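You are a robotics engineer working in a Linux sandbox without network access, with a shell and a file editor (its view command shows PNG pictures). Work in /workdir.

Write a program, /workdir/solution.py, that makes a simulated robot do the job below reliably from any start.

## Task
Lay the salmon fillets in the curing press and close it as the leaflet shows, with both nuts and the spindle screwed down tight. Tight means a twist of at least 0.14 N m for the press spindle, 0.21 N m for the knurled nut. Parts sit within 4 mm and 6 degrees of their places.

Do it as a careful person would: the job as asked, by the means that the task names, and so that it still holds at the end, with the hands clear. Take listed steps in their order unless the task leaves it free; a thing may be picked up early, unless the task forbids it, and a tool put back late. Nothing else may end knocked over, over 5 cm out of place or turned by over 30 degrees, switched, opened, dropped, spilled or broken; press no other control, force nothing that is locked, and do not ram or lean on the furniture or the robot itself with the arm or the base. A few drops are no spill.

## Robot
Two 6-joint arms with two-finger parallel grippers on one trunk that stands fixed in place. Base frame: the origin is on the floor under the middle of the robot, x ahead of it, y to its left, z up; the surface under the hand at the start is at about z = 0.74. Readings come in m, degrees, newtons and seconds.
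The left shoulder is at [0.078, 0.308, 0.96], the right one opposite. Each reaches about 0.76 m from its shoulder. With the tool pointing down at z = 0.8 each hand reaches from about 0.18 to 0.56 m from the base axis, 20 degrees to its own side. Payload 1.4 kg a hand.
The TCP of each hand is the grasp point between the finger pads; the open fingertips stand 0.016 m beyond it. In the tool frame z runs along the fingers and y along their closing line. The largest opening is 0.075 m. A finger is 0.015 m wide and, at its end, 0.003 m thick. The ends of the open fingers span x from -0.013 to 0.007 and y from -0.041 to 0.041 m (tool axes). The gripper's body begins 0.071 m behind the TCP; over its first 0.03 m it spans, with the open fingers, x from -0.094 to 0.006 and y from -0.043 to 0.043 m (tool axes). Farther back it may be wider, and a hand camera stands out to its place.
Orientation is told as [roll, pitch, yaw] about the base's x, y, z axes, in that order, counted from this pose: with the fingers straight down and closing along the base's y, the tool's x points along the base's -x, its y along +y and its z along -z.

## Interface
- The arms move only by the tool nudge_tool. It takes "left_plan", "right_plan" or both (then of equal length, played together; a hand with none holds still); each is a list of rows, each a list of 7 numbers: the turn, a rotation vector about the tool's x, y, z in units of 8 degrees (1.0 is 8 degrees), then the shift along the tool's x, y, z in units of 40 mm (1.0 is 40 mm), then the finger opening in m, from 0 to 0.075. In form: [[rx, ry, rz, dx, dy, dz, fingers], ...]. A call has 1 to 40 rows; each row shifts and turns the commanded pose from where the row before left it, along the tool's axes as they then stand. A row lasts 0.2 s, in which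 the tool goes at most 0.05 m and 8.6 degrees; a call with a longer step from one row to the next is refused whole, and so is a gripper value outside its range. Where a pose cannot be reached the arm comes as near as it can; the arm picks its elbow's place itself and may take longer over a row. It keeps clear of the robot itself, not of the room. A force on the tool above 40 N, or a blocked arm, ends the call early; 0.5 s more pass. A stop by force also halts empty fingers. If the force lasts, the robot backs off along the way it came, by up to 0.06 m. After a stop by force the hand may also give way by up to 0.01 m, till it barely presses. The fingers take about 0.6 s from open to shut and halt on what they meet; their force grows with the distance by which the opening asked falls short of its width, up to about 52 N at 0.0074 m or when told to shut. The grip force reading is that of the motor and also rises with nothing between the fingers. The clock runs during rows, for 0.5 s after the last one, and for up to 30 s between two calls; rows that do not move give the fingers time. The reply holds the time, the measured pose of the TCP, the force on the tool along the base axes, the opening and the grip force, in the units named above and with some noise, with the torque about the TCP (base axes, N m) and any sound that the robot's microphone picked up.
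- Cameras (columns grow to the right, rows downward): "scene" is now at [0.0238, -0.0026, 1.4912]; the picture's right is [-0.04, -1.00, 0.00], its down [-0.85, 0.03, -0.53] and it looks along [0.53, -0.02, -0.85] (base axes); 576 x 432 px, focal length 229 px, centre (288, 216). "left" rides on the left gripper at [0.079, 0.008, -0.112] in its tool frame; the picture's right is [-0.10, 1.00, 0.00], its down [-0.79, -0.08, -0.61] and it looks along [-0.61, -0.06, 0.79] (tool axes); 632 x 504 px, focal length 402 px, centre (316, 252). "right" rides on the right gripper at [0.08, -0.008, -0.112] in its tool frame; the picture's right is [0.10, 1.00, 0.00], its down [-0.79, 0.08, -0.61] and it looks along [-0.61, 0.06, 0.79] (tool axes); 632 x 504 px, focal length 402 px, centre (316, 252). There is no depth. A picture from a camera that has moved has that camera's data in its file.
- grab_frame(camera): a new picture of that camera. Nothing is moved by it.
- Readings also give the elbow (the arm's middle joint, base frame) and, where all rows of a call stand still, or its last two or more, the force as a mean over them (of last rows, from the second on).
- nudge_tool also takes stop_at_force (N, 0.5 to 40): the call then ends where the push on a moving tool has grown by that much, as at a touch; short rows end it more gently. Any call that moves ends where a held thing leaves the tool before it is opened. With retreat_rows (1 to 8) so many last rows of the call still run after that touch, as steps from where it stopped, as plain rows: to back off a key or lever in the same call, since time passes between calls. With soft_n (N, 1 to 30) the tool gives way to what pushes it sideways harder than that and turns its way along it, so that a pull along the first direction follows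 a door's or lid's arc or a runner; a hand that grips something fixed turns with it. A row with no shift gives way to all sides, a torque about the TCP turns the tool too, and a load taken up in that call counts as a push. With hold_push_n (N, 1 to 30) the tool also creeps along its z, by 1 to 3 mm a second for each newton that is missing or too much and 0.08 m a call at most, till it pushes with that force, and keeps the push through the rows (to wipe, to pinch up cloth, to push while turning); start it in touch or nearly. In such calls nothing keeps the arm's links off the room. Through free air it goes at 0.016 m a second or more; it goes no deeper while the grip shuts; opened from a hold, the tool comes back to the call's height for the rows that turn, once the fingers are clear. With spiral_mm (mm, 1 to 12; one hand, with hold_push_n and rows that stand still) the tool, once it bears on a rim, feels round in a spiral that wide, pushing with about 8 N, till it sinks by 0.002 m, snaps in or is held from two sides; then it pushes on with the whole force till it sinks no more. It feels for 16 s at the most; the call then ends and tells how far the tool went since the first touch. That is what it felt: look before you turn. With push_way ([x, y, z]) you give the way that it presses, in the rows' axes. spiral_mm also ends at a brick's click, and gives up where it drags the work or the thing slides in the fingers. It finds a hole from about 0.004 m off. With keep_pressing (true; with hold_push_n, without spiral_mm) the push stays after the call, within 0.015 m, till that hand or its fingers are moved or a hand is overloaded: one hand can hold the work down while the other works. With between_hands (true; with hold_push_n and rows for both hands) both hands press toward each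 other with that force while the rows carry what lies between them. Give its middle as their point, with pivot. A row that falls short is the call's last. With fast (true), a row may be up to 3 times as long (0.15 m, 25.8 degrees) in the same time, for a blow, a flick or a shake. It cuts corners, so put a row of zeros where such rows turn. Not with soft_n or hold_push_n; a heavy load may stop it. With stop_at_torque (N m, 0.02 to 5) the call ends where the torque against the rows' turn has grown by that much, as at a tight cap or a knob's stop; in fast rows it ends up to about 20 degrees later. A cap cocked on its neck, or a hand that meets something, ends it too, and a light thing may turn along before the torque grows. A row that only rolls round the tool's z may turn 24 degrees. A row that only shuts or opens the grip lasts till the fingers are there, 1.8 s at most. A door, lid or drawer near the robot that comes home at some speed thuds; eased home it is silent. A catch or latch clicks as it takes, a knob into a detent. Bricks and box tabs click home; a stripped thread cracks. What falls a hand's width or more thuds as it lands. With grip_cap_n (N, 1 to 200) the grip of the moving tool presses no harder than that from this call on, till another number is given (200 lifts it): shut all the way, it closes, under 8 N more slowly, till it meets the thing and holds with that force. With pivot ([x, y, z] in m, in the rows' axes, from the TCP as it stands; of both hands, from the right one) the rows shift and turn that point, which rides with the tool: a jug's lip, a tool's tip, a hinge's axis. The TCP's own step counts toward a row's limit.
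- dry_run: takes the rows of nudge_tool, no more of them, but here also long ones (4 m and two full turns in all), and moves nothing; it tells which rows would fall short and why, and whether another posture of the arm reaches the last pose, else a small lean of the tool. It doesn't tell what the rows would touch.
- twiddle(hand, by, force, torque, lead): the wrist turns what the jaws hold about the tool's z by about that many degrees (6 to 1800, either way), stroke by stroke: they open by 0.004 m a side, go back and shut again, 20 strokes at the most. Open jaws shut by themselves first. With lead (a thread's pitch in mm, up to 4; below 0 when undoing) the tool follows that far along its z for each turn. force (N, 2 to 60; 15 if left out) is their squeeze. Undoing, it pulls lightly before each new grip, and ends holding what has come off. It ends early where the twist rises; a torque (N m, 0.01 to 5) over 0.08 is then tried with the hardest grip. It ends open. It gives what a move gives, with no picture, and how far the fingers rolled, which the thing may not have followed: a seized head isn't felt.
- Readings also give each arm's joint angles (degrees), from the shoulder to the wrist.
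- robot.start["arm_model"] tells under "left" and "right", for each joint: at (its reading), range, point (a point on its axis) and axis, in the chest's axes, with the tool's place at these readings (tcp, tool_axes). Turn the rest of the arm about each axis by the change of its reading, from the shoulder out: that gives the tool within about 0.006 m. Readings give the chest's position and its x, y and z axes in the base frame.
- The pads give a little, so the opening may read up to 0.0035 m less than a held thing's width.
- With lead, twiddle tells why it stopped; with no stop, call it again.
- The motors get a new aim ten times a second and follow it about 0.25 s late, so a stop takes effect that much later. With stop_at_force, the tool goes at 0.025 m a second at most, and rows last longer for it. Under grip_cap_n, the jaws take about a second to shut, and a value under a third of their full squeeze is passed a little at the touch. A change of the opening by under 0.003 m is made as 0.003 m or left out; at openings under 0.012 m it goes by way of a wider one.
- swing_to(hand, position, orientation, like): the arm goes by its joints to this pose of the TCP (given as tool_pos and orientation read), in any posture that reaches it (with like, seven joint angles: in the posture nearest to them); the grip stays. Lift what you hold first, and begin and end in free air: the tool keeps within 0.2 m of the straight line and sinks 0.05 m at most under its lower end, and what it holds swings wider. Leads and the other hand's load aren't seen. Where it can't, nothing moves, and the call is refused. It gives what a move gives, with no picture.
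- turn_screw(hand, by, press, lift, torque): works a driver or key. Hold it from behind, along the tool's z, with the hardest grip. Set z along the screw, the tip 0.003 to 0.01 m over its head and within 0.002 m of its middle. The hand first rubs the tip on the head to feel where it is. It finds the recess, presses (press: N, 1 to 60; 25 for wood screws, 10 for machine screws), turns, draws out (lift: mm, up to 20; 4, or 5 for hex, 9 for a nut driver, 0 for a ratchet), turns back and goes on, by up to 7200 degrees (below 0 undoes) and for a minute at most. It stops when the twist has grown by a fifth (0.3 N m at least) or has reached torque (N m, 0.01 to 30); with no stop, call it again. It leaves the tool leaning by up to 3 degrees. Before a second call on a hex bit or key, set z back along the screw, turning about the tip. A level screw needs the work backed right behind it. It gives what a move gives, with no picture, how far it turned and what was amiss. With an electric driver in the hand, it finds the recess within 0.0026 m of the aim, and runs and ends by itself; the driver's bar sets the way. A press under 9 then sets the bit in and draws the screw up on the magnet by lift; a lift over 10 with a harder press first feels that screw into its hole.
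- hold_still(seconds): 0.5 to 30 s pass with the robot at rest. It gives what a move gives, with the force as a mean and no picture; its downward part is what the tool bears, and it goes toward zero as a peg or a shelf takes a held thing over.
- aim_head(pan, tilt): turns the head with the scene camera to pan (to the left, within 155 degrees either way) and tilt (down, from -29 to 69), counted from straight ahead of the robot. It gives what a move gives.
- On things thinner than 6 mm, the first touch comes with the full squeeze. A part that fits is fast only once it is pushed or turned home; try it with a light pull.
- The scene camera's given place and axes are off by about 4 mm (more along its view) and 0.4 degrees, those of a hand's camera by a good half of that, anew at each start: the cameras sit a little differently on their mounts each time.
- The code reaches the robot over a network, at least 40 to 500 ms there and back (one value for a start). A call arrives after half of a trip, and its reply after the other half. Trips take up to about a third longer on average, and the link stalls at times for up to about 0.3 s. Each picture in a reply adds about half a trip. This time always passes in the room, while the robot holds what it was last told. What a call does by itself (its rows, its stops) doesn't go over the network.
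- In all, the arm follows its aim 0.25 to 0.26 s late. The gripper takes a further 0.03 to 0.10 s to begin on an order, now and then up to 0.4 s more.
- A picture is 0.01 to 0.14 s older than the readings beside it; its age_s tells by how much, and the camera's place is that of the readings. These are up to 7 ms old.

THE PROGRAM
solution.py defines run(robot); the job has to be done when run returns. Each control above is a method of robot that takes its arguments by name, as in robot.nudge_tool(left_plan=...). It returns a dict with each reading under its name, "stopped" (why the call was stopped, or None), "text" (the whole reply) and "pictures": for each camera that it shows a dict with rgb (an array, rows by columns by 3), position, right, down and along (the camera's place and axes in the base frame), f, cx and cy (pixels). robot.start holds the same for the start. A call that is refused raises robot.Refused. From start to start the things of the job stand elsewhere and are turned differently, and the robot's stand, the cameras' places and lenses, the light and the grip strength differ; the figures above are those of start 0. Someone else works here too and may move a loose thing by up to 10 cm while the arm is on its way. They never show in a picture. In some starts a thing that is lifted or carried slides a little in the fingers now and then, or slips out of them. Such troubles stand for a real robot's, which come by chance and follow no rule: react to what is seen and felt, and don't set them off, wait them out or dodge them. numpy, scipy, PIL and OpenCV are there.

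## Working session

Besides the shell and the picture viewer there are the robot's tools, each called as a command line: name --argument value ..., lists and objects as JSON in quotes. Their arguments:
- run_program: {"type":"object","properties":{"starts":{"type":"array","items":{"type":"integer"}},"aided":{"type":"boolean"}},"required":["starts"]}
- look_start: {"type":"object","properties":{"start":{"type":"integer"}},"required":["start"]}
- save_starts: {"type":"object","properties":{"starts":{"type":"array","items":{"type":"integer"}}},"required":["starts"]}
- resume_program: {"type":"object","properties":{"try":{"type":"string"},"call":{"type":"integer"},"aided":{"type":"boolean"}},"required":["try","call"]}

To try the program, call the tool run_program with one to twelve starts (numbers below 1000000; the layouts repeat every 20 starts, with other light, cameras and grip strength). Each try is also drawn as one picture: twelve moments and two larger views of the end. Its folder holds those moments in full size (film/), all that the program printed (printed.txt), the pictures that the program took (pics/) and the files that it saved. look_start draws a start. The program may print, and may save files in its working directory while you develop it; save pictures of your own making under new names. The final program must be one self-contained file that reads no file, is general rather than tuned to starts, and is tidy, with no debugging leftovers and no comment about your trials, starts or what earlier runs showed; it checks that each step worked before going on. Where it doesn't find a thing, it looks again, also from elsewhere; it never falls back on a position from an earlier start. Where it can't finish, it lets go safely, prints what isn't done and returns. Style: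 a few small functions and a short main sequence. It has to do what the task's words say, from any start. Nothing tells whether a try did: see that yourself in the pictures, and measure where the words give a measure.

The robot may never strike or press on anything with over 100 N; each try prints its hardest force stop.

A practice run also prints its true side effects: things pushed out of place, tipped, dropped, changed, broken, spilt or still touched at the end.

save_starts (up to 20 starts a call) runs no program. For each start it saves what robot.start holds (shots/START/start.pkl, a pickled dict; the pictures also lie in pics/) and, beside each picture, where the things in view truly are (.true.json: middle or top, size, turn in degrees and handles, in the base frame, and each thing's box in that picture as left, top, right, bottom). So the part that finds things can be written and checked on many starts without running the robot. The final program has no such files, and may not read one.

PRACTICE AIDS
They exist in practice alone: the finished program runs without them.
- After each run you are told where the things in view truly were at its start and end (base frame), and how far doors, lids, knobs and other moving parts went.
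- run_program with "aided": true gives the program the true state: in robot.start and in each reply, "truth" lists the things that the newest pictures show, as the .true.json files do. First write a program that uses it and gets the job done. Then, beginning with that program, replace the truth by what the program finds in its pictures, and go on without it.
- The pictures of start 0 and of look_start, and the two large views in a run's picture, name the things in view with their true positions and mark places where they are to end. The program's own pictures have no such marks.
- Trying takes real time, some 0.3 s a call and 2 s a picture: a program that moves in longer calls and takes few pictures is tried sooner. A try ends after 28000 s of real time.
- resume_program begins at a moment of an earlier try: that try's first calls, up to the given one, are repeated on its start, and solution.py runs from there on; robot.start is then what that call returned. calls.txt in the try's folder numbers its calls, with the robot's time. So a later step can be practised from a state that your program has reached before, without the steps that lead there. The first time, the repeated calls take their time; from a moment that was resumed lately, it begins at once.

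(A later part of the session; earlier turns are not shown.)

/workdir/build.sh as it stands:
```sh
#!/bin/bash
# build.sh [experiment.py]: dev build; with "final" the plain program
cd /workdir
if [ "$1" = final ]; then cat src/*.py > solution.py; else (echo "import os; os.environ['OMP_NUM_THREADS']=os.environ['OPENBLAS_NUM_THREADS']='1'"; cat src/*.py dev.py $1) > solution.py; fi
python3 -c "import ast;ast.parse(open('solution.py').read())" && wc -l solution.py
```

```bash
cd /workdir && cat dev.py x0.py st.sh ev.sh lg.sh; cat src/m_main.py | tail -130
```

```text
# ======================= DEV HARNESS (not part of the final program)
import copyreg, pickle, os, time, traceback, glob, sys, types
np.set_printoptions(precision=1, suppress=True, linewidth=200)
KINDS = {k.name: k for k in list(globals().values()) if isinstance(k, Kind)}
class _Save(pickle.Pickler):
    def persistent_id(s, o):
        if isinstance(o, Kind): return ('kind', o.name)
        if isinstance(o, Spy): return ('robot', 0)
        if isinstance(o, Sight): return ('none', 0)
        if isinstance(o, type) and globals().get(o.__name__) is o and o.__module__ == Kind.__module__: return ('class', o.__name__)
class _Load(pickle.Unpickler):
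    def persistent_load(s, p): return {'kind': lambda n: KINDS[n], 'robot': lambda n: SPY, 'none': lambda n: None, 'class': lambda n: globals()[n]}[p[0]](p[1])
SPY = None
def log(*a):
    with open('log.txt', 'a') as f: print(f'[{SPY.calls:3d} {SPY.time:6.1f}]', *a, file=f)
class Spy:
    def __init__(s, r): s.r, s.calls, s.time, s.start, s.Refused, s.truth, s.reply, s.n = r, 0, r.start.get('time', 0), r.start, r.Refused, None, r.start, 0
    def __getattr__(s, name):
        def call(**kw):
            s.calls += 1
            r = getattr(s.r, name)(**kw); s.time = r.get('time', s.time); s.truth = r.get('truth') if name == 'grab_frame' else s.truth
            if name != 'grab_frame': s.reply = r
            if r.get('truth') and name != 'grab_frame':
                with open('truth.pkl', 'ab') as f: pickle.dump((s.calls, [f.name for f in traceback.extract_stack()[-14:-1]], [(x['name'], x['centre'], x['yaw'], x['tilt']) for x in r['truth']], {k: v for k, v in r.items() if k.startswith(('left_', 'right_'))}), f)
            for x in r.get('truth') or []:
                if x['name'] == 'press base':
                    now = (*x['centre'], x['yaw'])
                    if s.__dict__.get('was', now) != now: log('   BASE MOVED', name, now)
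                    s.was = now
            with open('calls_full.txt', 'a') as f: print(s.calls, name, {k: (len(v) if k.endswith('plan') else v) for k, v in kw.items()}, '\n   ', r['text'].replace('\n', ' | ')[:1500], file=f)
            extra = [l for l in r['text'].split('\n') if not l.startswith(('time', 'left_', 'right_', 'chest', 'head', 'left joints', 'right joints', 'stops so far'))] if name != 'grab_frame' else []
            if extra: log('   !', name, ' | '.join(extra)[:300])
            return r
        return call
def short(t): return t.kind.name.replace('press ', '').replace(' slice', '').split()[-1][:6]
def verr(cell, t):
    """error against the truth, relative to the base, mm"""
    T = SPY.truth or []; out = ''
    for x in T:
        if x['name'] == 'press base': cell.tbase = x
    if not hasattr(cell, 'tbase'): return ''
    b = cell.tbase; B = shift(b['centre'][0], b['centre'][1], TABLE) @ spin('z', b['yaw']); E = cell.base.pose
    if (B[:3, 0] @ E[:3, 0]) < 0: B = B @ spin('z', 180)
    c = apply(B @ inv(E) @ t.pose, [0, 0, t.kind.solids[:, 6].max() / 2]); d = [(c - x['centre'], x) for x in T if x['name'] == t.kind.name]
    if not d: return ''
    e, x = min(d, key=lambda a: norm(a[0]))
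    return f"err{(e * 1000).round(0)} tilt {lean(t.pose):.0f}/{x['tilt']}"
FOCUS = [None]
_look = Cell.look
def look(cell, arm, sought=None):
    t0 = time.process_time(); r = _look(cell, arm, sought); v = cell.last; SPY.n += 1
    im = cv2.resize(v.rgb[..., ::-1], None, fx=2, fy=2, interpolation=cv2.INTER_CUBIC)
    for t in cell.world.things:
        for u in v.project(apply(t.pose, v.outline(t, cell.world.things)[0])):
            cv2.circle(im, tuple(int(a) for a in np.round(u * 2 + .5)), 1, (0, 255, 0) if r.get(t, 0) > .55 else (0, 0, 255), -1)
    cv2.imwrite(f'd{SPY.calls:04d}.jpg', im)
    f = arm.load or arm.other.load or sought or FOCUS[0]
    log('look', arm.name[0], f'{time.process_time() - t0:.1f}s', f'w{arm.width * 1000:.1f}', *([short(f), f'{r.get(f, -1):.2f}', verr(cell, f)] if f else []),
        *(['inhand', f.place[:3, 3] * 1000] if f and f.held else []), *(['off', offset(TASK[0], f)] if f and TASK[0] and TASK[0].kind is f.kind and offset(TASK[0], f) else []), '| low:', *[f'{short(t)}{s:.1f}' for t, s in r.items() if s < .55])
    return r
Cell.look = look
_trim = Arm.trim
def trim(arm, goal, points, *within):
    m = lambda: f"{arm.miss(goal, points).mean(0) * 1000 * [1, 1, 2]}{norm(arm.miss(goal, points), axis=1).max() * 1000:.1f}"
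    c = SPY.calls; a = m(); _trim(arm, goal, points, *within)
    if SPY.calls > c: log('trim', a, '->', m(), SPY.calls - c, 'calls')
Arm.trim = trim
_take = take
def take(cell, thing, grip):
    FOCUS[0] = thing; G = inv(grip.site) @ grip.tool
    log('TAKE', short(thing), thing.pose[:3, 3] * 1000, grip.arm.name, 'ROUGH' * (grip.final is None), f'cost {grip.cost:.1f} w{grip.width * 1000:.0f} lean {lean(thing.pose):.0f} tilt {np.degrees(np.arctan2(-G[2, 0], -G[2, 2])):.0f} swing {np.degrees(np.arcsin(G[0, 1])):.0f} open {grip.opening * 1000:.0f} at', grip.site[:3, 3] * 1000)
    return _take(cell, thing, grip)
_creep = Arm.creep
def creep(arm, point, moves):
    a = apply(arm.tool, point); f = arm.force; _creep(arm, point, moves)
    log('creep', np.array(moves[-1]) * 1000, 'went', (apply(arm.tool, point) - a) * 1000, 'F', f, '->', arm.force)
Arm.creep = creep
_follow = Arm.follow
def follow(arm, path, step, touch=False, rest=3, degrees=7, **options):
    g = arm.gain; _follow(arm, path, step, touch, rest, degrees, **options)
    with open('lag.txt', 'a') as f: _print(SPY.calls, arm.name[0], int(touch), rest, f'{g:.2f}', *(path[-1] - arm.q).round(2), *((arm.links(path[-1])[6] - arm.links(arm.q)[6])[:3, 3] * 1000).round(2), *arm.q.round(0), *arm.force, file=f)
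Arm.follow = follow
_print = print
def print(*a, **k):
    if 'file' in k: return _print(*a, **k)
    log('PRINT', *a)
    if a[0].startswith(('Stopped', 'The press')): _print(*a)
_pull = choose_pull
def choose_pull(world, arms, thing):
    FOCUS[0] = thing; t0 = time.process_time(); r = _pull(world, arms, thing)
    log('PULL', short(thing), thing.pose[:3, 3] * 1000, r[0].name, 'catch', r[1][:3, 3] * 1000, 'q', r[0].joints(r[1]), 'legs', *[l[:2] * 1000 for l in np.diff(r[2], axis=0)], 'z', round((r[2][0][2] - TABLE) * 1000), f'{time.process_time() - t0:.0f}s'); return r
_spot = free_spot
def free_spot(world, arm, task):
    t0 = time.process_time(); T = _spot(world, arm, task); log('SPOT', T[:3, 3] * 1000, round(bearing(T)), 'lean', round(lean(T)), f'{time.process_time() - t0:.0f}s'); return T
TASK = [None]
def offset(task, thing):
    off = inv(task.goal()) @ thing.pose
    return f'{off[:3, 3] * 1000} turn {wrap(heading(off[:3, 0]), thing.kind.period or 1):.1f} lean {lean(off):.1f}' if norm(off[:3, 3]) < .07 else ''
_met = Task.met_by
def met_by(task, thing, *a):
    r = _met(task, thing, *a); TASK[0] = task
    if offset(task, thing): log('SEATED' if r else 'NOT SEATED', short(thing), offset(task, thing))
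    return r
Task.met_by = met_by
_install = install
def install(cell, task):
    was = task.thing; TASK[0] = task; r = _install(cell, task)
    if was is None: snap(cell, f'{8 - len(cell.layers)} {task.kind.name}')
    return r
_init, _survey, _leaflet, _run = Cell.__init__, Cell.survey, leaflet, run
def init(cell, robot): cell.__dict__.update(restore().__dict__) if SPY.time > 5 else _init(cell, robot)
def survey(cell):
    if SPY.time < 5: _survey(cell); snap(cell, 'survey')
def leaflet(cell):
    if SPY.time < 5: cell.layers = _leaflet(cell)
    cell.layers[:] = [l for l in cell.layers if not all(getattr(t, 'tight', 0) for t in l)]
    return cell.layers
Cell.__init__, Cell.survey = init, survey
_bv = way_to_view
def way_to_view(world, arm, thing):
    t0 = time.process_time(); r = _bv(world, arm, thing)
    if not thing.held: FOCUS[0] = thing
    if r is None: log('NO VIEW'); return r
    d = (arm.true_pose(r[-1][0][-1]) @ arm.mount)[:3, 3] - thing.pose[:3, 3]; log('view', arm.name[0], short(thing), f'dist {norm(d):.2f} az {heading(d):.0f} el {np.degrees(np.arcsin(d[2] / norm(d))):.0f} {time.process_time() - t0:.0f}s'); return r
def start_no(): return int(os.getcwd().split('_start')[-1])
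def torque(arm): return np.array(SPY.reply[arm.name + '_wrist_torque'])
def jt(arm):
    L = arm.links(arm.q); f = force(arm); return arm.axes(L).T @ np.r_[f, torque(arm) + np.cross(L[6][:3, 3], f)]
def force(arm): return np.array(SPY.reply[arm.name + '_force'])
def snap(cell, tag):
    SPY.hold_still(seconds=.5)
    with open(f'snap_{SPY.time:.1f}.pkl', 'wb') as f: _Save(f).dump((cell, SPY.calls))
    log('SNAP', tag)
def restore():
    """the cell of the snapshot taken at the time at which this try begins"""
    s = os.getcwd().split('_start')[-1]
    files = sorted(glob.glob(f'/workdir/runs/*_start{s}/snap_*.pkl'), key=lambda f: (abs(float(f.split('snap_')[1][:-4]) - SPY.time) // .3, -os.path.getmtime(f)))
    with open(files[0], 'rb') as f: cell, SPY.calls = _Load(f).load()
    log('RESTORED', files[0]); return cell
def run(robot):
    global SPY
    SPY = Spy(robot)
    try: _run(SPY)
    except Exception: log(traceback.format_exc()); _print(traceback.format_exc()[-150:])
    log('END cpu', round(time.process_time()))
def record(cell):
    S = cell.stock; car = lambda t: None if t.carrier is None else t.carrier.name if t.held else 'base'
    return dict(cov=cell.world.belief.cov.astype(np.float32), head=(cell.head.error.copy(), cell.head.told, cell.head.white),
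                arms=[dict(error=a.error.copy(), mount=a.mount, q=a.q.copy(), width=a.width, white=a.white, opening=a.opening, load=S.index(a.load) if a.load else None) for a in cell.arms],
                things=[(t.place.copy(), car(t), t in cell.world.things) for t in S], rim=cell.world.rim)
_look0 = Cell.look
def look(cell, arm, sought=None):
    pre = record(cell); r = _look0(cell, arm, sought); post = record(cell); del post['cov']
    os.makedirs('rec', exist_ok=True)
    with open(f'rec/{SPY.calls:04d}.pkl', 'wb') as f:
        pickle.dump(dict(pre=pre, post=post, arm=arm.name, sought=cell.stock.index(sought) if sought else None, shares={cell.stock.index(t): s for t, s in r.items()}, truth=SPY.truth), f)
    return r
Cell.look = look
def tru(name, p):
    T = [x for x in SPY.reply.get('truth') or SPY.truth or [] if x['name'] == name]
    if not T: return ''
    x = min(T, key=lambda x: norm(np.array(x['centre']) - p)); return f"TRUE {x['centre']} yaw {x['yaw']} tilt {x['tilt']}"
_swing = swing
def swing(arm, axis, tool, start, end, touch):
    r = _swing(arm, axis, tool, start, end, touch)
    if touch:
        T = inv(axis @ spin('z', end)) @ arm.tool @ inv(tool); m = arm.torque + np.cross(arm.tool[:3, 3] - axis[:3, 3], arm.force)
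        log('swing', round(start), round(end), 'at', T[:3, 3] * 1000, 'az', round(heading(T[:3, 0]), 1), 'F', arm.force, f'Mz {m[2]:.3f} ({arm.torque[2]:.2f})', f'w{arm.width * 1000:.1f}', tru('press spindle', axis[:3, 3]) if FOCUS[0].kind is SPINDLE else '')
    return r
_ws = widest_sweep
def widest_sweep(*a):
    g, s, e = r = _ws(*a); log('SWEEP', g.arm.name, s, e, 'tilt', round(180 - lean(g.tool))); return r
_tighten = tighten
def tighten(cell, task):
    TASK[0] = task; FOCUS[0] = task.thing; _tighten(cell, task); task.tight = True; snap(cell, 'tight')
#!/bin/bash
# st.sh RUN [starts]: troubles by start
r=$(printf %03d $1); shift
for d in $(if [ $# = 0 ]; then ls -dv runs/${r}_start*; else for s in $@; do echo runs/${r}_start$s; done; fi); do echo "== ${d#runs/} $(tail -1 $d/log.txt | cut -c1-40) takes $(grep -ac TAKE $d/log.txt) pulls $(grep -ac PULL $d/log.txt)"; grep -a -E "PRINT|Error" $d/log.txt | grep -a -v -E "PRINT (Stopped|The press)" | sed -E 's/^\[ *([0-9]+) [^]]*\] PRINT [^:]*: the /\1 /' | cut -c1-95 | awk '{c=$1; $1=""; if(!($0 in n)){o[++k]=$0; f[$0]=c}; n[$0]++} END{for(i=1;i<=k;i++) printf " %s:%s%s;", f[o[i]], o[i], (n[o[i]]>1?" x" n[o[i]]:""); if(k) print ""}'; done
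#!/bin/bash
# ev.sh run start [from to]: events in one line
awk -v a=${3:-0} -v b=${4:-99999} '{n=$0; sub(/^\[ */,"",n); split(n,x," "); if (x[1]+0>=a && x[1]+0<=b) print}' runs/$(printf %03d $1)_start$2/log.txt | grep -a -E "TAKE|PULL|SPOT|PRINT|RESULT|UPSET|REFOUND|Error" | sed -E -e 's/^\[ *([0-9]+) +[0-9.]+\]/\1/' -e 's/TAKE (...)[a-z]* \[[^]]*\] (.)[a-z]* (R?)(OUGH)? cost ([0-9]+)[.0-9]* (w[0-9]+) lean ([0-9]+) tilt ([-0-9]+) swing ([-0-9]+).*/\1 \2\3 \6 l\7 t\8 s\9/' -e 's/ s-?0$//' -e 's/PULL (...).*/PULL \1/' -e 's/^[0-9]+ SPOT.*lean /> /' -e 's/PRINT [^:]*: the /! /' -e 's/(press|knurled|thrust|salmon) [a-z]+ ?//' -e 's/err\[[^]]*\]//' -e 's/ +/ /g' | awk '{k=$0; sub(/^[0-9]+ /,"",k); if(k==p){n++}else{if(n>1)printf " x%d",n; printf "%s%s",(NR>1?"; ":""),$0; n=1}; p=k} END{if(n>1)printf " x%d",n; print ""}'
#!/bin/bash
# lg.sh run start from to
awk -v a=$3 -v b=$4 '{n=$0; sub(/^\[ */,"",n); split(n,x," "); if (x[1]+0>=a && x[1]+0<=b) print}' /workdir/runs/$(printf %03d $1)_start$2/log.txt | sed -E -e 's/^\[ *([0-9]+) +[0-9.]+\]/\1/' -e 's/look (.) [0-9.]+s/\1/' -e 's/ \| low:$//' -e 's/\[ +/[/g' -e 's/ +/ /g' -e 's/\.( |\])/\1/g' | cut -c1-170
        turn = wrap(heading(off[:3, 0]), 180) * (self.kind.period == 180)
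        return norm(off[:2, 3]) < within * (1 + (self.kind in FITTED)) and height < within and abs(turn) < 4.5 and lean(off) < 5


def leaflet(cell):
    """The leaflet's parts in their order, in groups of those that may nudge each other."""
    base, plate = cell.base, cell.stock[STOCK.index(PLATE)]
    filling = [Task(SACHET, base, 0, 0, 36, 90, within=2.3), *(Task(FILLET, base, end * 46, 0, 36, 90, 18) for end in ENDS)]
    cap = Task(CAP, plate, 0, 0, 17.5, entry=8.5)
    return [[Task(DISH, base, 0, 0, 24, entry=6)],
            [Task(RACK, base, 0, 0, 28, entry=32, within=2, under=filling), *filling],
            [Task(kind, base, x, y, 62) for kind, x, y in
             ((CUCUMBER, 46, -23), (LEMON, -46, -23), (LEMON, 46, 23), (CUCUMBER, -46, 23))],
            [Task(PLATE, base, 0, 0, 72, entry=14, within=2, under=[cap]), cap],
            [Task(BEAM, base, 0, 0, 128.2, entry=36)],
            [Task(COLLAR, base, end * STUD_X, 0, 148.2, entry=16) for end in ENDS],
            [Task(NUT, base, end * STUD_X, 0, 164, torque=.21) for end in ENDS],
            [Task(SPINDLE, base, 0, 0, 128.2, entry=21, torque=.14)]]


def advance(cell, thing, task):
    """Puts the thing in its place, or if no grip allows that, somewhere handier."""
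    world, pose = cell.world, thing.pose
    if grip := choose(world, thing, pose, placings(world, cell.arms, thing, pose, task)):
        take(cell, thing, grip)
        task.tried.append((grip.arm, grip.final))
        put(cell, grip.arm, task)
    elif grip := choose(world, thing, pose, grips(cell.arms, thing.kind, pose, True)):
        take(cell, thing, grip)
        set_down(cell, grip.arm, task)
    elif pose[2, 3] < TABLE + .02:
        draw(cell, thing)
    else:
        task.tried.append((None, None))
        raise Trouble(f'the {thing.kind.name} cannot be gripped')


def withdraw(cell, task):
    """Takes a part out of the press again and lays it on the table."""
    thing = task.reopen(cell.world)
    for _ in range(4):
        if thing in cell.world.things and not thing.held and norm((thing.pose - task.goal())[:2, 3]) < .05:
            with contextlib.suppress(Trouble):
                if grip := choose(cell.world, thing, thing.pose, grips(cell.arms, thing.kind, thing.pose)):
                    take(cell, thing, grip)
        with contextlib.suppress(Trouble):
            empty_hands(cell, task)


def examine(cell, task, thing):
    """Takes a close look at a part, and gives how well it fits. One that lies flat about its seat is measured afresh."""
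    flat = level(thing.pose, task.goal()[2, 3])
    if task.kind in LAID and abs(apply(thing.pose - flat, task.kind.skin)).max() < .006:
        cell.world.hand_over(thing, thing.carrier, flat, spread((2.5, 2.5, .4), (.4, .4, 3)))
    return inspect(cell, thing)


def still_in_place(cell, task):
    """Checks a part again that was in its place. It may be half hidden or in shadow by now."""
    try:
        there = task.kind not in LAID or examine(cell, task, task.thing) > .3 or task.under
    except Trouble:
        there = True
    return there and task.met_by(task.thing, task.tolerance(True))


def install(cell, task):
    """Works at a part until a look shows it in its place. Gives whether it had to be touched."""
    if task.thing and still_in_place(cell, task):
        return False
    again = bool(task.reopen(cell.world))
    for _ in range(36):
        try:
            empty_hands(cell, task)
            thing = cell.locate(task.kind, task.goal()[:3, 3])
            share = examine(cell, task, thing)
            if task.met_by(thing, task.tolerance(again)):
                task.thing = thing
                cell.world.hand_over(thing, cell.base, thing.pose, spread(.5, .5))
                return not again
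            if thing.fallen or share < .8 and thing.pose[2, 3] < TABLE + .02:
                if cell.world.find(cell.last, thing, thing.pose[:3, 3], share + .06):
                    inspect(cell, thing)
            again = False
            for upper in task.under[::-1]:
                withdraw(cell, upper)
            advance(cell, thing, task)
        except Trouble as trouble:
            print(f'{task.kind.name}: {trouble}')
    empty_hands(cell, task)
    raise Trouble(f'the {task.kind.name} is not in its place')


def assemble(cell, group):
    """Goes round a group's parts until all have been seen in their places since one was last touched."""
    seen = 0
    for task in group * 6:
        seen = 1 if install(cell, task) else seen + 1
        if seen == len(group):
            return
    raise Trouble('the parts do not stay in their places')


def fasten(cell, task):
    """Works at a screw until it is tight."""
    for _ in range(4):
        install(cell, task)
        try:
            return tighten(cell, task)
        except Trouble as trouble:
            print(f'{task.kind.name}: {trouble}')
    raise Trouble(f'the {task.kind.name} is not tight')


def run(robot):
    cell = Cell(robot)
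    groups = leaflet(cell)
    try:
        cell.survey()
        while groups:
            assemble(cell, groups[0])
            for task in groups[0]:
                if task.torque:
                    fasten(cell, task)
            groups.pop(0)
        print('The press is packed and screwed down.')
    except Trouble as trouble:
        print(f'Stopped, as {trouble}. Not done:', ', '.join(task.kind.name for group in groups for task in group))
    with contextlib.suppress(Trouble):
        cell.clear()
```

```bash
cd /workdir && ./build.sh x0.py && timeout 560 python3 mock.py 17 2>&1 | tail -5; df -h /workdir | tail -1; du -sh runs
```

```text
2328 solution.py
Stopped, as the knurled nut is not tight. Not done: knurled nut, knurled nut, press spindle
/dev/vda        252G   16G   66G  20% /
13G	runs
```

run_program --starts '[124,122,123,137,131,120,121,125,127,129,132,134]' --aided true

```text
start 124: the program ran to its end; ended at 1432 s after 386 calls; force stops 0; side effects: none; picture: runs/035_start124/film.png
truly, at the start (base frame, m): press base middle [0.488, 0.037, 0.822], turned -91.0 degrees; curing dish middle [0.37, 0.308, 0.758], turned -92.0 degrees; drain rack middle [0.5, 0.312, 0.769], turned -90.0 degrees; salmon fillet middle [0.354, -0.168, 0.761], turned -83.0 degrees; lemon slice middle [0.424, -0.321, 0.753], turned 94.0 degrees; cucumber slice middle [0.31, -0.453, 0.745], turned 149.0 degrees; salmon fillet middle [0.367, -0.242, 0.761], turned -77.0 degrees; lemon slice middle [0.31, -0.372, 0.749], turned -46.0 degrees; cucumber slice middle [0.518, -0.433, 0.745], turned 21.0 degrees; juniper sachet middle [0.315, 0.044, 0.749], turned 113.0 degrees; press plate middle [0.522, -0.215, 0.753], turned -90.0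 degrees; thrust cap middle [0.709, -0.184, 0.748], turned 73.0 degrees; press beam middle [0.602, 0.04, 0.75], turned -90.0 degrees; collar middle [0.596, 0.408, 0.744], turned 97.0 degrees; collar middle [0.611, 0.234, 0.744], turned -105.0 degrees; press spindle middle [0.719, -0.285, 0.756], turned 68.0 degrees
truly, at the end (base frame, m): press base middle [0.488, 0.037, 0.822], turned -91.0 degrees; curing dish middle [0.487, 0.036, 0.782], turned 89.0 degrees; drain rack middle [0.488, 0.038, 0.797], turned -92.0 degrees; salmon fillet middle [0.486, -0.003, 0.789], turned -90.0 degrees; lemon slice middle [0.424, -0.321, 0.753], turned 94.0 degrees; cucumber slice middle [0.31, -0.453, 0.745], turned 149.0 degrees; salmon fillet middle [0.49, 0.083, 0.789], turned 90.0 degrees; lemon slice middle [0.31, -0.372, 0.749], turned -46.0 degrees; cucumber slice middle [0.518, -0.433, 0.745], turned 21.0 degrees; juniper sachet middle [0.488, 0.032, 0.785], turned 90.0 degrees; press plate middle [0.522, -0.215, 0.753], turned -90.0 degrees; thrust cap middle [0.709, -0.184, 0.748], turned 73.0 degrees; press beam middle [0.602, 0.04, 0.75], turned -90.0 degrees; collar middle [0.596, 0.408, 0.744], turned 97.0 degrees; collar middle [0.611, 0.234, 0.744], turned -105.0 degrees; press spindle middle [0.719, -0.285, 0.756], turned 68.0 degrees
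Stopped, as the salmon fillet is not in its place. Not done: drain rack, juniper sachet, salmon fillet, salmon fillet, cucumber slice, lemon slice, lemon slice, cucumber slice, press plate, thrust cap, press beam, collar, collar, knurled nut, knurled nut, press spindle

start 122: the program ran to its end; ended at 1089 s after 378 calls; force stops 0; side effects: none; picture: runs/035_start122/film.png
truly, at the start (base frame, m): press base middle [0.477, -0.056, 0.822], turned -95.0 degrees; curing dish middle [0.377, 0.242, 0.758], turned -88.0 degrees; drain rack middle [0.517, 0.215, 0.769], turned -90.0 degrees; salmon fillet middle [0.309, -0.3, 0.761], turned 130.0 degrees; lemon slice middle [0.495, -0.501, 0.745], turned 32.0 degrees; cucumber slice middle [0.384, -0.406, 0.753], turned -96.0 degrees; salmon fillet middle [0.364, -0.558, 0.753], turned -87.0 degrees; lemon slice middle [0.404, -0.302, 0.753], turned 106.0 degrees; cucumber slice middle [0.498, -0.428, 0.745], turned 123.0 degrees; juniper sachet middle [0.329, -0.039, 0.749], turned -161.0 degrees; press plate middle [0.548, -0.282, 0.753], turned -6.0 degrees; thrust cap middle [0.58, -0.529, 0.748], turned -49.0 degrees; press beam middle [0.605, -0.067, 0.75], turned -90.0 degrees; collar middle [0.481, 0.379, 0.744], turned -40.0 degrees; collar middle [0.605, 0.184, 0.744], turned 44.0 degrees; press spindle middle [0.592, -0.401, 0.777], turned 175.0 degrees
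truly, at the end (base frame, m): press base middle [0.476, -0.057, 0.822], turned -94.0 degrees; curing dish middle [0.476, -0.057, 0.782], turned -94.0 degrees; drain rack middle [0.476, -0.054, 0.797], turned -94.0 degrees; salmon fillet middle [0.472, -0.1, 0.789], turned 86.0 degrees; lemon slice middle [0.495, -0.501, 0.745], turned 32.0 degrees; cucumber slice middle [0.384, -0.406, 0.753], turned -96.0 degrees; salmon fillet middle [0.478, -0.013, 0.789], turned -94.0 degrees; lemon slice middle [0.404, -0.302, 0.753], turned 106.0 degrees; cucumber slice middle [0.498, -0.428, 0.745], turned 123.0 degrees; juniper sachet middle [0.476, -0.064, 0.785], turned 86.0 degrees; press plate middle [0.548, -0.282, 0.753], turned -6.0 degrees; thrust cap middle [0.58, -0.529, 0.748], turned -49.0 degrees; press beam middle [0.605, -0.067, 0.75], turned -90.0 degrees; collar middle [0.481, 0.379, 0.744], turned -40.0 degrees; collar middle [0.605, 0.184, 0.744], turned 44.0 degrees; press spindle middle [0.592, -0.401, 0.777], turned 175.0 degrees
Stopped, as the juniper sachet is not in its place. Not done: drain rack, juniper sachet, salmon fillet, salmon fillet, cucumber slice, lemon slice, lemon slice, cucumber slice, press plate, thrust cap, press beam, collar, collar, knurled nut, knurled nut, press spindle

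start 123: the program ran to its end; ended at 2586 s after 1293 calls; force stops 0; side effects: none; picture: runs/035_start123/film.png
truly, at the start (base frame, m): press base middle [0.517, 0.053, 0.822], turned -79.0 degrees; curing dish middle [0.435, 0.352, 0.758], turned -92.0 degrees; drain rack middle [0.568, 0.343, 0.769], turned -90.0 degrees; salmon fillet middle [0.743, -0.125, 0.753], turned 132.0 degrees; lemon slice middle [0.458, -0.331, 0.753], turned 6.0 degrees; cucumber slice middle [0.469, -0.446, 0.745], turned -91.0 degrees; salmon fillet middle [0.403, -0.2, 0.761], turned 73.0 degrees; lemon slice middle [0.384, -0.429, 0.745], turned 82.0 degrees; cucumber slice middle [0.553, -0.355, 0.745], turned -49.0 degrees; juniper sachet middle [0.353, 0.006, 0.749], turned -57.0 degrees; press plate middle [0.579, -0.201, 0.753], turned -87.0 degrees; thrust cap middle [0.766, -0.368, 0.748], turned 156.0 degrees; press beam middle [0.652, 0.04, 0.75], turned -90.0 degrees; collar middle [0.664, 0.408, 0.744], turned -109.0 degrees; press spindle middle [0.615, -0.434, 0.756], turned 0.0 degrees; knurled nut middle [0.346, 0.072, 0.748], turned -55.0 degrees
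truly, at the end (base frame, m): press base middle [0.515, 0.049, 0.822], turned -80.0 degrees; curing dish middle [0.513, 0.048, 0.782], turned 100.0 degrees; drain rack middle [0.514, 0.047, 0.797], turned -81.0 degrees; salmon fillet middle [0.506, 0.094, 0.789], turned 100.0 degrees; salmon fillet middle [0.52, 0.006, 0.789], turned 99.0 degrees; press plate middle [0.514, 0.047, 0.825], turned -81.0 degrees; thrust cap middle [0.514, 0.047, 0.838], turned -177.0 degrees; press beam middle [0.514, 0.05, 0.878], turned -80.0 degrees; collar middle [0.496, 0.166, 0.892], turned -110.0 degrees; press spindle middle [0.514, 0.05, 0.885], turned 130.0 degrees; knurled nut middle [0.495, 0.165, 0.905], turned -19.0 degrees; knurled nut middle [0.535, -0.067, 0.905], turned 93.0 degrees; fish board middle [0.434, -0.261, 0.744], turned -93.0 degrees; lemon peel tube middle [0.487, 0.72, 0.807], turned -90.0 degrees
The press is packed and screwed down.

start 137: the program ran to its end; ended at 2619 s after 1232 calls; force stops 0; side effects: none; picture: runs/035_start137/film.png
truly, at the start (base frame, m): press base middle [0.491, -0.016, 0.822], turned -91.0 degrees; curing dish middle [0.419, 0.326, 0.758], turned 78.0 degrees; drain rack middle [0.567, 0.265, 0.769], turned -90.0 degrees; salmon fillet middle [0.418, -0.228, 0.761], turned -92.0 degrees; lemon slice middle [0.498, -0.498, 0.745], turned 158.0 degrees; cucumber slice middle [0.352, -0.379, 0.751], turned 152.0 degrees; salmon fillet middle [0.42, -0.303, 0.761], turned -86.0 degrees; lemon slice middle [0.355, -0.461, 0.75], turned 158.0 degrees; cucumber slice middle [0.451, -0.423, 0.753], turned -49.0 degrees; juniper sachet middle [0.371, 0.162, 0.749], turned -97.0 degrees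; press plate middle [0.566, -0.26, 0.753], turned -85.0 degrees; thrust cap middle [0.769, -0.249, 0.748], turned 98.0 degrees; press beam middle [0.658, 0.019, 0.75], turned -90.0 degrees; collar middle [0.468, 0.177, 0.744], turned 129.0 degrees; collar middle [0.657, 0.249, 0.744], turned -21.0 degrees; press spindle middle [0.773, -0.395, 0.756], turned -10.0 degrees
truly, at the end (base frame, m): press base middle [0.491, -0.016, 0.822], turned -91.0 degrees; curing dish middle [0.49, -0.016, 0.782], turned -91.0 degrees; drain rack middle [0.49, -0.018, 0.797], turned -91.0 degrees; salmon fillet middle [0.492, 0.03, 0.789], turned -91.0 degrees; salmon fillet middle [0.491, -0.061, 0.789], turned -91.0 degrees; press plate middle [0.491, -0.016, 0.825], turned -91.0 degrees; thrust cap middle [0.491, -0.016, 0.838], turned 126.0 degrees; press beam middle [0.49, -0.016, 0.878], turned -91.0 degrees; collar middle [0.493, 0.102, 0.892], turned -51.0 degrees; press spindle middle [0.49, -0.016, 0.885], turned 44.0 degrees; knurled nut middle [0.493, 0.102, 0.905], turned 178.0 degrees; knurled nut middle [0.488, -0.134, 0.905], turned 98.0 degrees; fish board middle [0.42, -0.323, 0.744], turned -89.0 degrees; lemon peel tube middle [0.487, 0.67, 0.807], turned -90.0 degrees; cardamom tube middle [0.487, 0.725, 0.807], turned -90.0 degrees
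The press is packed and screwed down.

start 131: the program ran to its end; ended at 1170 s after 396 calls; force stops 1, the hardest at 41 N; side effects: cure fillet1 broken; picture: runs/035_start131/film.png
truly, at the start (base frame, m): press base middle [0.464, -0.065, 0.822], turned -88.0 degrees; curing dish middle [0.372, 0.235, 0.758], turned -83.0 degrees; drain rack middle [0.512, 0.184, 0.769], turned -89.0 degrees; salmon fillet middle [0.719, -0.344, 0.753], turned 94.0 degrees; lemon slice middle [0.423, -0.306, 0.753], turned 154.0 degrees; cucumber slice middle [0.652, -0.251, 0.745], turned -23.0 degrees; salmon fillet middle [0.329, -0.318, 0.761], turned -108.0 degrees; lemon slice middle [0.387, -0.536, 0.745], turned 115.0 degrees; cucumber slice middle [0.303, -0.466, 0.751], turned 6.0 degrees; juniper sachet middle [0.319, 0.008, 0.749], turned -42.0 degrees; press plate middle [0.522, -0.315, 0.753], turned -90.0 degrees; press beam middle [0.593, -0.056, 0.75], turned -94.0 degrees; collar middle [0.614, 0.245, 0.744], turned -83.0 degrees; collar middle [0.55, 0.313, 0.744], turned -156.0 degrees; press spindle middle [0.518, -0.523, 0.756], turned 110.0 degrees; knurled nut middle [0.604, 0.122, 0.748], turned -34.0 degrees
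truly, at the end (base frame, m): press base middle [0.464, -0.064, 0.822], turned -88.0 degrees; curing dish middle [0.463, -0.063, 0.782], turned -88.0 degrees; drain rack middle [0.466, -0.065, 0.797], turned -88.0 degrees; salmon fillet middle [0.382, 0.382, 0.753], turned 103.0 degrees; lemon slice middle [0.423, -0.306, 0.753], turned 154.0 degrees; cucumber slice middle [0.652, -0.251, 0.745], turned -23.0 degrees; salmon fillet middle [0.469, -0.11, 0.787], turned -88.0 degrees; lemon slice middle [0.387, -0.536, 0.745], turned 115.0 degrees; cucumber slice middle [0.303, -0.466, 0.751], turned 6.0 degrees; juniper sachet middle [0.467, -0.074, 0.785], turned -88.0 degrees; press plate middle [0.522, -0.315, 0.753], turned -90.0 degrees; thrust cap middle [0.675, -0.492, 0.748], turned -102.0 degrees; press beam middle [0.593, -0.056, 0.75], turned -94.0 degrees; collar middle [0.614, 0.245, 0.744], turned -83.0 degrees; collar middle [0.55, 0.313, 0.744], turned -156.0 degrees; press spindle middle [0.518, -0.523, 0.756], turned 110.0 degrees
Stopped, as the juniper sachet is not in its place. Not done: drain rack, juniper sachet, salmon fillet, salmon fillet, cucumber slice, lemon slice, lemon slice, cucumber slice, press plate, thrust cap, press beam, collar, collar, knurled nut, knurled nut, press spindle

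start 120: the program ran to its end; ended at 1036 s after 325 calls; force stops 0; side effects: none; picture: runs/035_start120/film.png
truly, at the start (base frame, m): press base middle [0.483, 0.052, 0.822], turned -92.0 degrees; curing dish middle [0.41, 0.313, 0.758], turned -88.0 degrees; drain rack middle [0.551, 0.307, 0.769], turned -94.0 degrees; salmon fillet middle [0.419, -0.144, 0.761], turned -96.0 degrees; lemon slice middle [0.6, -0.437, 0.745], turned -83.0 degrees; cucumber slice middle [0.79, -0.255, 0.745], turned 90.0 degrees; salmon fillet middle [0.426, -0.273, 0.761], turned -150.0 degrees; lemon slice middle [0.347, -0.438, 0.745], turned 117.0 degrees; cucumber slice middle [0.475, -0.418, 0.745], turned 26.0 degrees; juniper sachet middle [0.367, 0.023, 0.749], turned -174.0 degrees; press plate middle [0.589, -0.182, 0.753], turned -172.0 degrees; thrust cap middle [0.546, -0.3, 0.748], turned -104.0 degrees; press beam middle [0.637, 0.065, 0.75], turned -92.0 degrees; collar middle [0.554, 0.467, 0.744], turned 6.0 degrees; collar middle [0.649, 0.298, 0.744], turned -110.0 degrees; press spindle middle [0.728, -0.151, 0.756], turned -171.0 degrees
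truly, at the end (base frame, m): press base middle [0.483, 0.052, 0.822], turned -92.0 degrees; curing dish middle [0.483, 0.05, 0.782], turned -92.0 degrees; drain rack middle [0.484, 0.053, 0.797], turned 87.0 degrees; salmon fillet middle [0.483, 0.009, 0.789], turned -93.0 degrees; lemon slice middle [0.6, -0.437, 0.745], turned -83.0 degrees; cucumber slice middle [0.79, -0.255, 0.745], turned 90.0 degrees; salmon fillet middle [0.484, 0.097, 0.789], turned -93.0 degrees; lemon slice middle [0.347, -0.438, 0.745], turned 117.0 degrees; cucumber slice middle [0.475, -0.418, 0.745], turned 26.0 degrees; juniper sachet middle [0.483, 0.049, 0.785], turned -91.0 degrees; press plate middle [0.589, -0.182, 0.753], turned -172.0 degrees; thrust cap middle [0.546, -0.3, 0.748], turned -104.0 degrees; press beam middle [0.637, 0.065, 0.75], turned -92.0 degrees; collar middle [0.554, 0.467, 0.744], turned 6.0 degrees; collar middle [0.649, 0.298, 0.744], turned -110.0 degrees; press spindle middle [0.728, -0.151, 0.756], turned -171.0 degrees
Stopped, as the juniper sachet is not in its place. Not done: drain rack, juniper sachet, salmon fillet, salmon fillet, cucumber slice, lemon slice, lemon slice, cucumber slice, press plate, thrust cap, press beam, collar, collar, knurled nut, knurled nut, press spindle

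start 121: the program ran to its end; ended at 2042 s after 750 calls; force stops 0; side effects: none; picture: runs/035_start121/film.png
truly, at the start (base frame, m): press base middle [0.457, 0.04, 0.822], turned -90.0 degrees; curing dish middle [0.37, 0.315, 0.758], turned -103.0 degrees; drain rack middle [0.517, 0.315, 0.769], turned -90.0 degrees; salmon fillet middle [0.435, -0.344, 0.758], turned -130.0 degrees; lemon slice middle [0.287, -0.184, 0.751], turned -94.0 degrees; cucumber slice middle [0.322, -0.309, 0.753], turned 80.0 degrees; salmon fillet middle [0.354, -0.237, 0.761], turned -89.0 degrees; lemon slice middle [0.321, -0.438, 0.745], turned -143.0 degrees; cucumber slice middle [0.478, -0.222, 0.745], turned -152.0 degrees; juniper sachet middle [0.322, 0.068, 0.749], turned -6.0 degrees; press plate middle [0.594, -0.22, 0.753], turned -84.0 degrees; thrust cap middle [0.477, -0.444, 0.748], turned 100.0 degrees; press beam middle [0.689, -0.001, 0.75], turned -6.0 degrees; collar middle [0.504, 0.44, 0.744], turned 137.0 degrees; collar middle [0.562, 0.469, 0.744], turned -54.0 degrees; press spindle middle [0.75, -0.199, 0.756], turned -115.0 degrees
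truly, at the end (base frame, m): press base middle [0.457, 0.04, 0.822], turned -90.0 degrees; curing dish middle [0.458, 0.04, 0.782], turned 90.0 degrees; drain rack middle [0.458, 0.043, 0.797], turned 90.0 degrees; salmon fillet middle [0.454, -0.001, 0.789], turned -90.0 degrees; lemon slice middle [0.287, -0.184, 0.751], turned -94.0 degrees; cucumber slice middle [0.322, -0.309, 0.753], turned 80.0 degrees; salmon fillet middle [0.457, 0.085, 0.789], turned -91.0 degrees; lemon slice middle [0.321, -0.438, 0.745], turned -143.0 degrees; cucumber slice middle [0.478, -0.222, 0.745], turned -152.0 degrees; juniper sachet middle [0.458, 0.034, 0.785], turned 88.0 degrees; press plate middle [0.594, -0.22, 0.753], turned -84.0 degrees; thrust cap middle [0.477, -0.444, 0.748], turned 100.0 degrees; press beam middle [0.689, -0.001, 0.75], turned -6.0 degrees; collar middle [0.504, 0.44, 0.744], turned 137.0 degrees; collar middle [0.562, 0.469, 0.744], turned -54.0 degrees; press spindle middle [0.75, -0.199, 0.756], turned -115.0 degrees
Stopped, as the juniper sachet is not in its place. Not done: drain rack, juniper sachet, salmon fillet, salmon fillet, cucumber slice, lemon slice, lemon slice, cucumber slice, press plate, thrust cap, press beam, collar, collar, knurled nut, knurled nut, press spindle

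start 125: the program ran to its end; ended at 2524 s after 1281 calls; force stops 0; side effects: none; picture: runs/035_start125/film.png
truly, at the start (base frame, m): press base middle [0.48, 0.121, 0.822], turned -89.0 degrees; curing dish middle [0.366, 0.416, 0.758], turned 85.0 degrees; drain rack middle [0.51, 0.381, 0.769], turned -88.0 degrees; salmon fillet middle [0.372, -0.082, 0.761], turned -94.0 degrees; lemon slice middle [0.302, -0.228, 0.752], turned 150.0 degrees; cucumber slice middle [0.709, -0.24, 0.745], turned -141.0 degrees; salmon fillet middle [0.37, -0.157, 0.761], turned -88.0 degrees; lemon slice middle [0.461, -0.385, 0.745], turned -139.0 degrees; cucumber slice middle [0.436, -0.294, 0.751], turned -88.0 degrees; juniper sachet middle [0.325, 0.1, 0.749], turned -3.0 degrees; press plate middle [0.536, -0.199, 0.753], turned 2.0 degrees; thrust cap middle [0.709, -0.062, 0.748], turned -105.0 degrees; press beam middle [0.611, 0.111, 0.75], turned -90.0 degrees; collar middle [0.601, 0.476, 0.744], turned -92.0 degrees; collar middle [0.604, 0.305, 0.744], turned -107.0 degrees; knurled nut middle [0.33, 0.026, 0.748], turned 139.0 degrees
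truly, at the end (base frame, m): press base middle [0.477, 0.121, 0.822], turned -90.0 degrees; curing dish middle [0.476, 0.121, 0.782], turned -90.0 degrees; drain rack middle [0.476, 0.119, 0.797], turned 90.0 degrees; salmon fillet middle [0.477, 0.078, 0.789], turned -89.0 degrees; salmon fillet middle [0.476, 0.166, 0.789], turned -89.0 degrees; press plate middle [0.476, 0.123, 0.825], turned 91.0 degrees; thrust cap middle [0.475, 0.123, 0.838], turned -78.0 degrees; press beam middle [0.476, 0.121, 0.878], turned -90.0 degrees; collar middle [0.476, 0.238, 0.892], turned -107.0 degrees; press spindle middle [0.476, 0.121, 0.885], turned 97.0 degrees; knurled nut middle [0.476, 0.239, 0.905], turned -165.0 degrees; knurled nut middle [0.477, 0.003, 0.905], turned -39.0 degrees; lemon peel tube middle [0.437, 0.77, 0.807], turned -90.0 degrees; fish board middle [0.37, -0.177, 0.744], turned -91.0 degrees
The press is packed and screwed down.

start 127: the program ran to its end; ended at 2166 s after 1124 calls; force stops 0; side effects: none; picture: runs/035_start127/film.png
truly, at the start (base frame, m): press base middle [0.462, 0.049, 0.822], turned -92.0 degrees; curing dish middle [0.358, 0.343, 0.758], turned 79.0 degrees; drain rack middle [0.512, 0.314, 0.769], turned -91.0 degrees; salmon fillet middle [0.359, -0.162, 0.761], turned -91.0 degrees; lemon slice middle [0.312, -0.434, 0.745], turned -110.0 degrees; cucumber slice middle [0.356, -0.365, 0.753], turned 101.0 degrees; salmon fillet middle [0.375, -0.295, 0.761], turned -94.0 degrees; lemon slice middle [0.473, -0.377, 0.745], turned 99.0 degrees; cucumber slice middle [0.427, -0.45, 0.745], turned 114.0 degrees; juniper sachet middle [0.338, 0.056, 0.749], turned 18.0 degrees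; press plate middle [0.517, -0.221, 0.753], turned -93.0 degrees; thrust cap middle [0.653, -0.135, 0.748], turned 98.0 degrees; press beam middle [0.691, -0.015, 0.75], turned -158.0 degrees; collar middle [0.507, 0.48, 0.744], turned -174.0 degrees; collar middle [0.582, 0.451, 0.744], turned -48.0 degrees; press spindle middle [0.668, -0.251, 0.756], turned -129.0 degrees
truly, at the end (base frame, m): press base middle [0.461, 0.049, 0.822], turned -92.0 degrees; curing dish middle [0.461, 0.047, 0.782], turned -93.0 degrees; drain rack middle [0.461, 0.047, 0.797], turned 88.0 degrees; salmon fillet middle [0.458, 0.002, 0.789], turned -92.0 degrees; salmon fillet middle [0.464, 0.091, 0.789], turned -91.0 degrees; press plate middle [0.462, 0.05, 0.825], turned -93.0 degrees; thrust cap middle [0.462, 0.05, 0.838], turned 142.0 degrees; press beam middle [0.46, 0.048, 0.878], turned -92.0 degrees; collar middle [0.466, 0.166, 0.892], turned 155.0 degrees; collar middle [0.456, -0.069, 0.892], turned -81.0 degrees; press spindle middle [0.46, 0.048, 0.885], turned -168.0 degrees; knurled nut middle [0.466, 0.167, 0.905], turned 138.0 degrees; knurled nut middle [0.456, -0.069, 0.905], turned -103.0 degrees; fish board middle [0.363, -0.257, 0.744], turned -88.0 degrees; lemon peel tube middle [0.437, 0.72, 0.807], turned -90.0 degrees; pink pepper tube middle [0.497, 0.72, 0.807], turned -90.0 degrees
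The press is packed and screwed down.

start 129: the program ran to its end; ended at 1603 s after 831 calls; force stops 0; side effects: none; picture: runs/035_start129/film.png
truly, at the start (base frame, m): press base middle [0.459, 0.056, 0.822], turned -92.0 degrees; curing dish middle [0.364, 0.337, 0.758], turned 88.0 degrees; drain rack middle [0.507, 0.328, 0.769], turned -90.0 degrees; salmon fillet middle [0.389, -0.193, 0.761], turned -47.0 degrees; lemon slice middle [0.338, -0.279, 0.753], turned -90.0 degrees; cucumber slice middle [0.443, -0.341, 0.753], turned -167.0 degrees; salmon fillet middle [0.34, -0.412, 0.758], turned -60.0 degrees; lemon slice middle [0.573, -0.435, 0.745], turned 2.0 degrees; cucumber slice middle [0.499, -0.419, 0.745], turned -110.0 degrees; juniper sachet middle [0.319, 0.01, 0.749], turned -2.0 degrees; press plate middle [0.522, -0.215, 0.753], turned -90.0 degrees; press beam middle [0.755, -0.086, 0.75], turned -98.0 degrees; collar middle [0.503, 0.467, 0.744], turned -145.0 degrees; collar middle [0.61, 0.282, 0.744], turned -90.0 degrees; press spindle middle [0.686, -0.28, 0.756], turned 49.0 degrees; knurled nut middle [0.324, 0.123, 0.748], turned 62.0 degrees
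truly, at the end (base frame, m): press base middle [0.459, 0.057, 0.822], turned -92.0 degrees; curing dish middle [0.458, 0.055, 0.782], turned -92.0 degrees; drain rack middle [0.458, 0.054, 0.797], turned -92.0 degrees; salmon fillet middle [0.456, 0.013, 0.789], turned -91.0 degrees; lemon slice middle [0.338, -0.279, 0.753], turned -90.0 degrees; cucumber slice middle [0.443, -0.341, 0.753], turned -167.0 degrees; salmon fillet middle [0.409, -0.433, 0.753], turned -90.0 degrees; lemon slice middle [0.573, -0.435, 0.745], turned 2.0 degrees; cucumber slice middle [0.499, -0.419, 0.745], turned -110.0 degrees; juniper sachet middle [0.458, 0.067, 0.785], turned 78.0 degrees; press plate middle [0.522, -0.215, 0.753], turned -90.0 degrees; thrust cap middle [0.65, -0.431, 0.748], turned 81.0 degrees; press beam middle [0.755, -0.086, 0.75], turned -98.0 degrees; collar middle [0.503, 0.467, 0.744], turned -145.0 degrees; collar middle [0.61, 0.282, 0.744], turned -90.0 degrees; press spindle middle [0.686, -0.28, 0.756], turned 49.0 degrees
Stopped, as the salmon fillet is not in its place. Not done: drain rack, juniper sachet, salmon fillet, salmon fillet, cucumber slice, lemon slice, lemon slice, cucumber slice, press plate, thrust cap, press beam, collar, collar, knurled nut, knurled nut, press spindle

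start 132: the program ran to its end; ended at 1072 s after 327 calls; force stops 0; side effects: none; picture: runs/035_start132/film.png
truly, at the start (base frame, m): press base middle [0.529, 0.063, 0.822], turned -91.0 degrees; curing dish middle [0.418, 0.323, 0.758], turned -101.0 degrees; drain rack middle [0.578, 0.36, 0.769], turned -90.0 degrees; salmon fillet middle [0.345, -0.155, 0.76], turned 11.0 degrees; lemon slice middle [0.463, -0.188, 0.753], turned 168.0 degrees; cucumber slice middle [0.77, -0.151, 0.745], turned 20.0 degrees; salmon fillet middle [0.401, -0.268, 0.761], turned 77.0 degrees; lemon slice middle [0.397, -0.384, 0.753], turned -47.0 degrees; cucumber slice middle [0.719, -0.228, 0.745], turned 108.0 degrees; juniper sachet middle [0.351, 0.039, 0.749], turned -1.0 degrees; press plate middle [0.561, -0.198, 0.753], turned -92.0 degrees; thrust cap middle [0.547, -0.321, 0.748], turned -64.0 degrees; press beam middle [0.657, 0.032, 0.75], turned -89.0 degrees; collar middle [0.635, 0.238, 0.744], turned -106.0 degrees; collar middle [0.664, 0.327, 0.744], turned -87.0 degrees; press spindle middle [0.543, -0.418, 0.756], turned 36.0 degrees
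truly, at the end (base frame, m): press base middle [0.529, 0.063, 0.822], turned -91.0 degrees; curing dish middle [0.528, 0.063, 0.782], turned 89.0 degrees; drain rack middle [0.53, 0.066, 0.797], turned 89.0 degrees; salmon fillet middle [0.53, 0.022, 0.789], turned 88.0 degrees; lemon slice middle [0.463, -0.188, 0.753], turned 168.0 degrees; cucumber slice middle [0.77, -0.151, 0.745], turned 20.0 degrees; salmon fillet middle [0.53, 0.107, 0.789], turned 89.0 degrees; lemon slice middle [0.398, -0.384, 0.753], turned -47.0 degrees; cucumber slice middle [0.719, -0.228, 0.745], turned 108.0 degrees; juniper sachet middle [0.531, 0.06, 0.785], turned 89.0 degrees; press plate middle [0.561, -0.198, 0.753], turned -92.0 degrees; thrust cap middle [0.547, -0.321, 0.748], turned -64.0 degrees; press beam middle [0.657, 0.032, 0.75], turned -89.0 degrees; collar middle [0.635, 0.238, 0.744], turned -106.0 degrees; collar middle [0.664, 0.327, 0.744], turned -87.0 degrees; press spindle middle [0.543, -0.418, 0.756], turned 36.0 degrees
Stopped, as the salmon fillet is not in its place. Not done: drain rack, juniper sachet, salmon fillet, salmon fillet, cucumber slice, lemon slice, lemon slice, cucumber slice, press plate, thrust cap, press beam, collar, collar, knurled nut, knurled nut, press spindle

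start 134: the program ran to its end; ended at 2267 s after 1093 calls; force stops 0; side effects: none; picture: runs/035_start134/film.png
truly, at the start (base frame, m): press base middle [0.457, -0.01, 0.822], turned -90.0 degrees; curing dish middle [0.346, 0.247, 0.758], turned -89.0 degrees; drain rack middle [0.493, 0.267, 0.769], turned -80.0 degrees; salmon fillet middle [0.354, -0.217, 0.761], turned -89.0 degrees; lemon slice middle [0.336, -0.491, 0.745], turned 21.0 degrees; cucumber slice middle [0.392, -0.354, 0.753], turned -86.0 degrees; salmon fillet middle [0.359, -0.292, 0.761], turned -83.0 degrees; lemon slice middle [0.298, -0.372, 0.752], turned -108.0 degrees; cucumber slice middle [0.396, -0.41, 0.753], turned -46.0 degrees; juniper sachet middle [0.324, 0.0, 0.749], turned 83.0 degrees; press plate middle [0.504, -0.259, 0.753], turned -94.0 degrees; thrust cap middle [0.49, -0.447, 0.748], turned 156.0 degrees; press beam middle [0.698, -0.19, 0.75], turned -89.0 degrees; collar middle [0.536, 0.428, 0.744], turned -161.0 degrees; collar middle [0.583, 0.093, 0.744], turned -20.0 degrees; press spindle middle [0.685, -0.432, 0.756], turned 146.0 degrees
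truly, at the end (base frame, m): press base middle [0.457, -0.01, 0.822], turned -90.0 degrees; curing dish middle [0.456, -0.01, 0.782], turned -90.0 degrees; drain rack middle [0.456, -0.011, 0.797], turned -90.0 degrees; salmon fillet middle [0.457, -0.054, 0.789], turned -88.0 degrees; salmon fillet middle [0.457, 0.037, 0.789], turned -89.0 degrees; press plate middle [0.458, -0.01, 0.825], turned -90.0 degrees; thrust cap middle [0.459, -0.009, 0.838], turned -163.0 degrees; press beam middle [0.458, -0.011, 0.878], turned -90.0 degrees; collar middle [0.456, 0.107, 0.892], turned 168.0 degrees; press spindle middle [0.458, -0.011, 0.885], turned 150.0 degrees; knurled nut middle [0.457, 0.108, 0.905], turned -101.0 degrees; knurled nut middle [0.457, -0.128, 0.905], turned 3.0 degrees; fish board middle [0.36, -0.312, 0.744], turned -86.0 degrees; lemon peel tube middle [0.437, 0.67, 0.807], turned -90.0 degrees; cardamom tube middle [0.437, 0.725, 0.807], turned -90.0 degrees; pink pepper tube middle [0.497, 0.67, 0.807], turned -90.0 degrees
The press is packed and screwed down.
```

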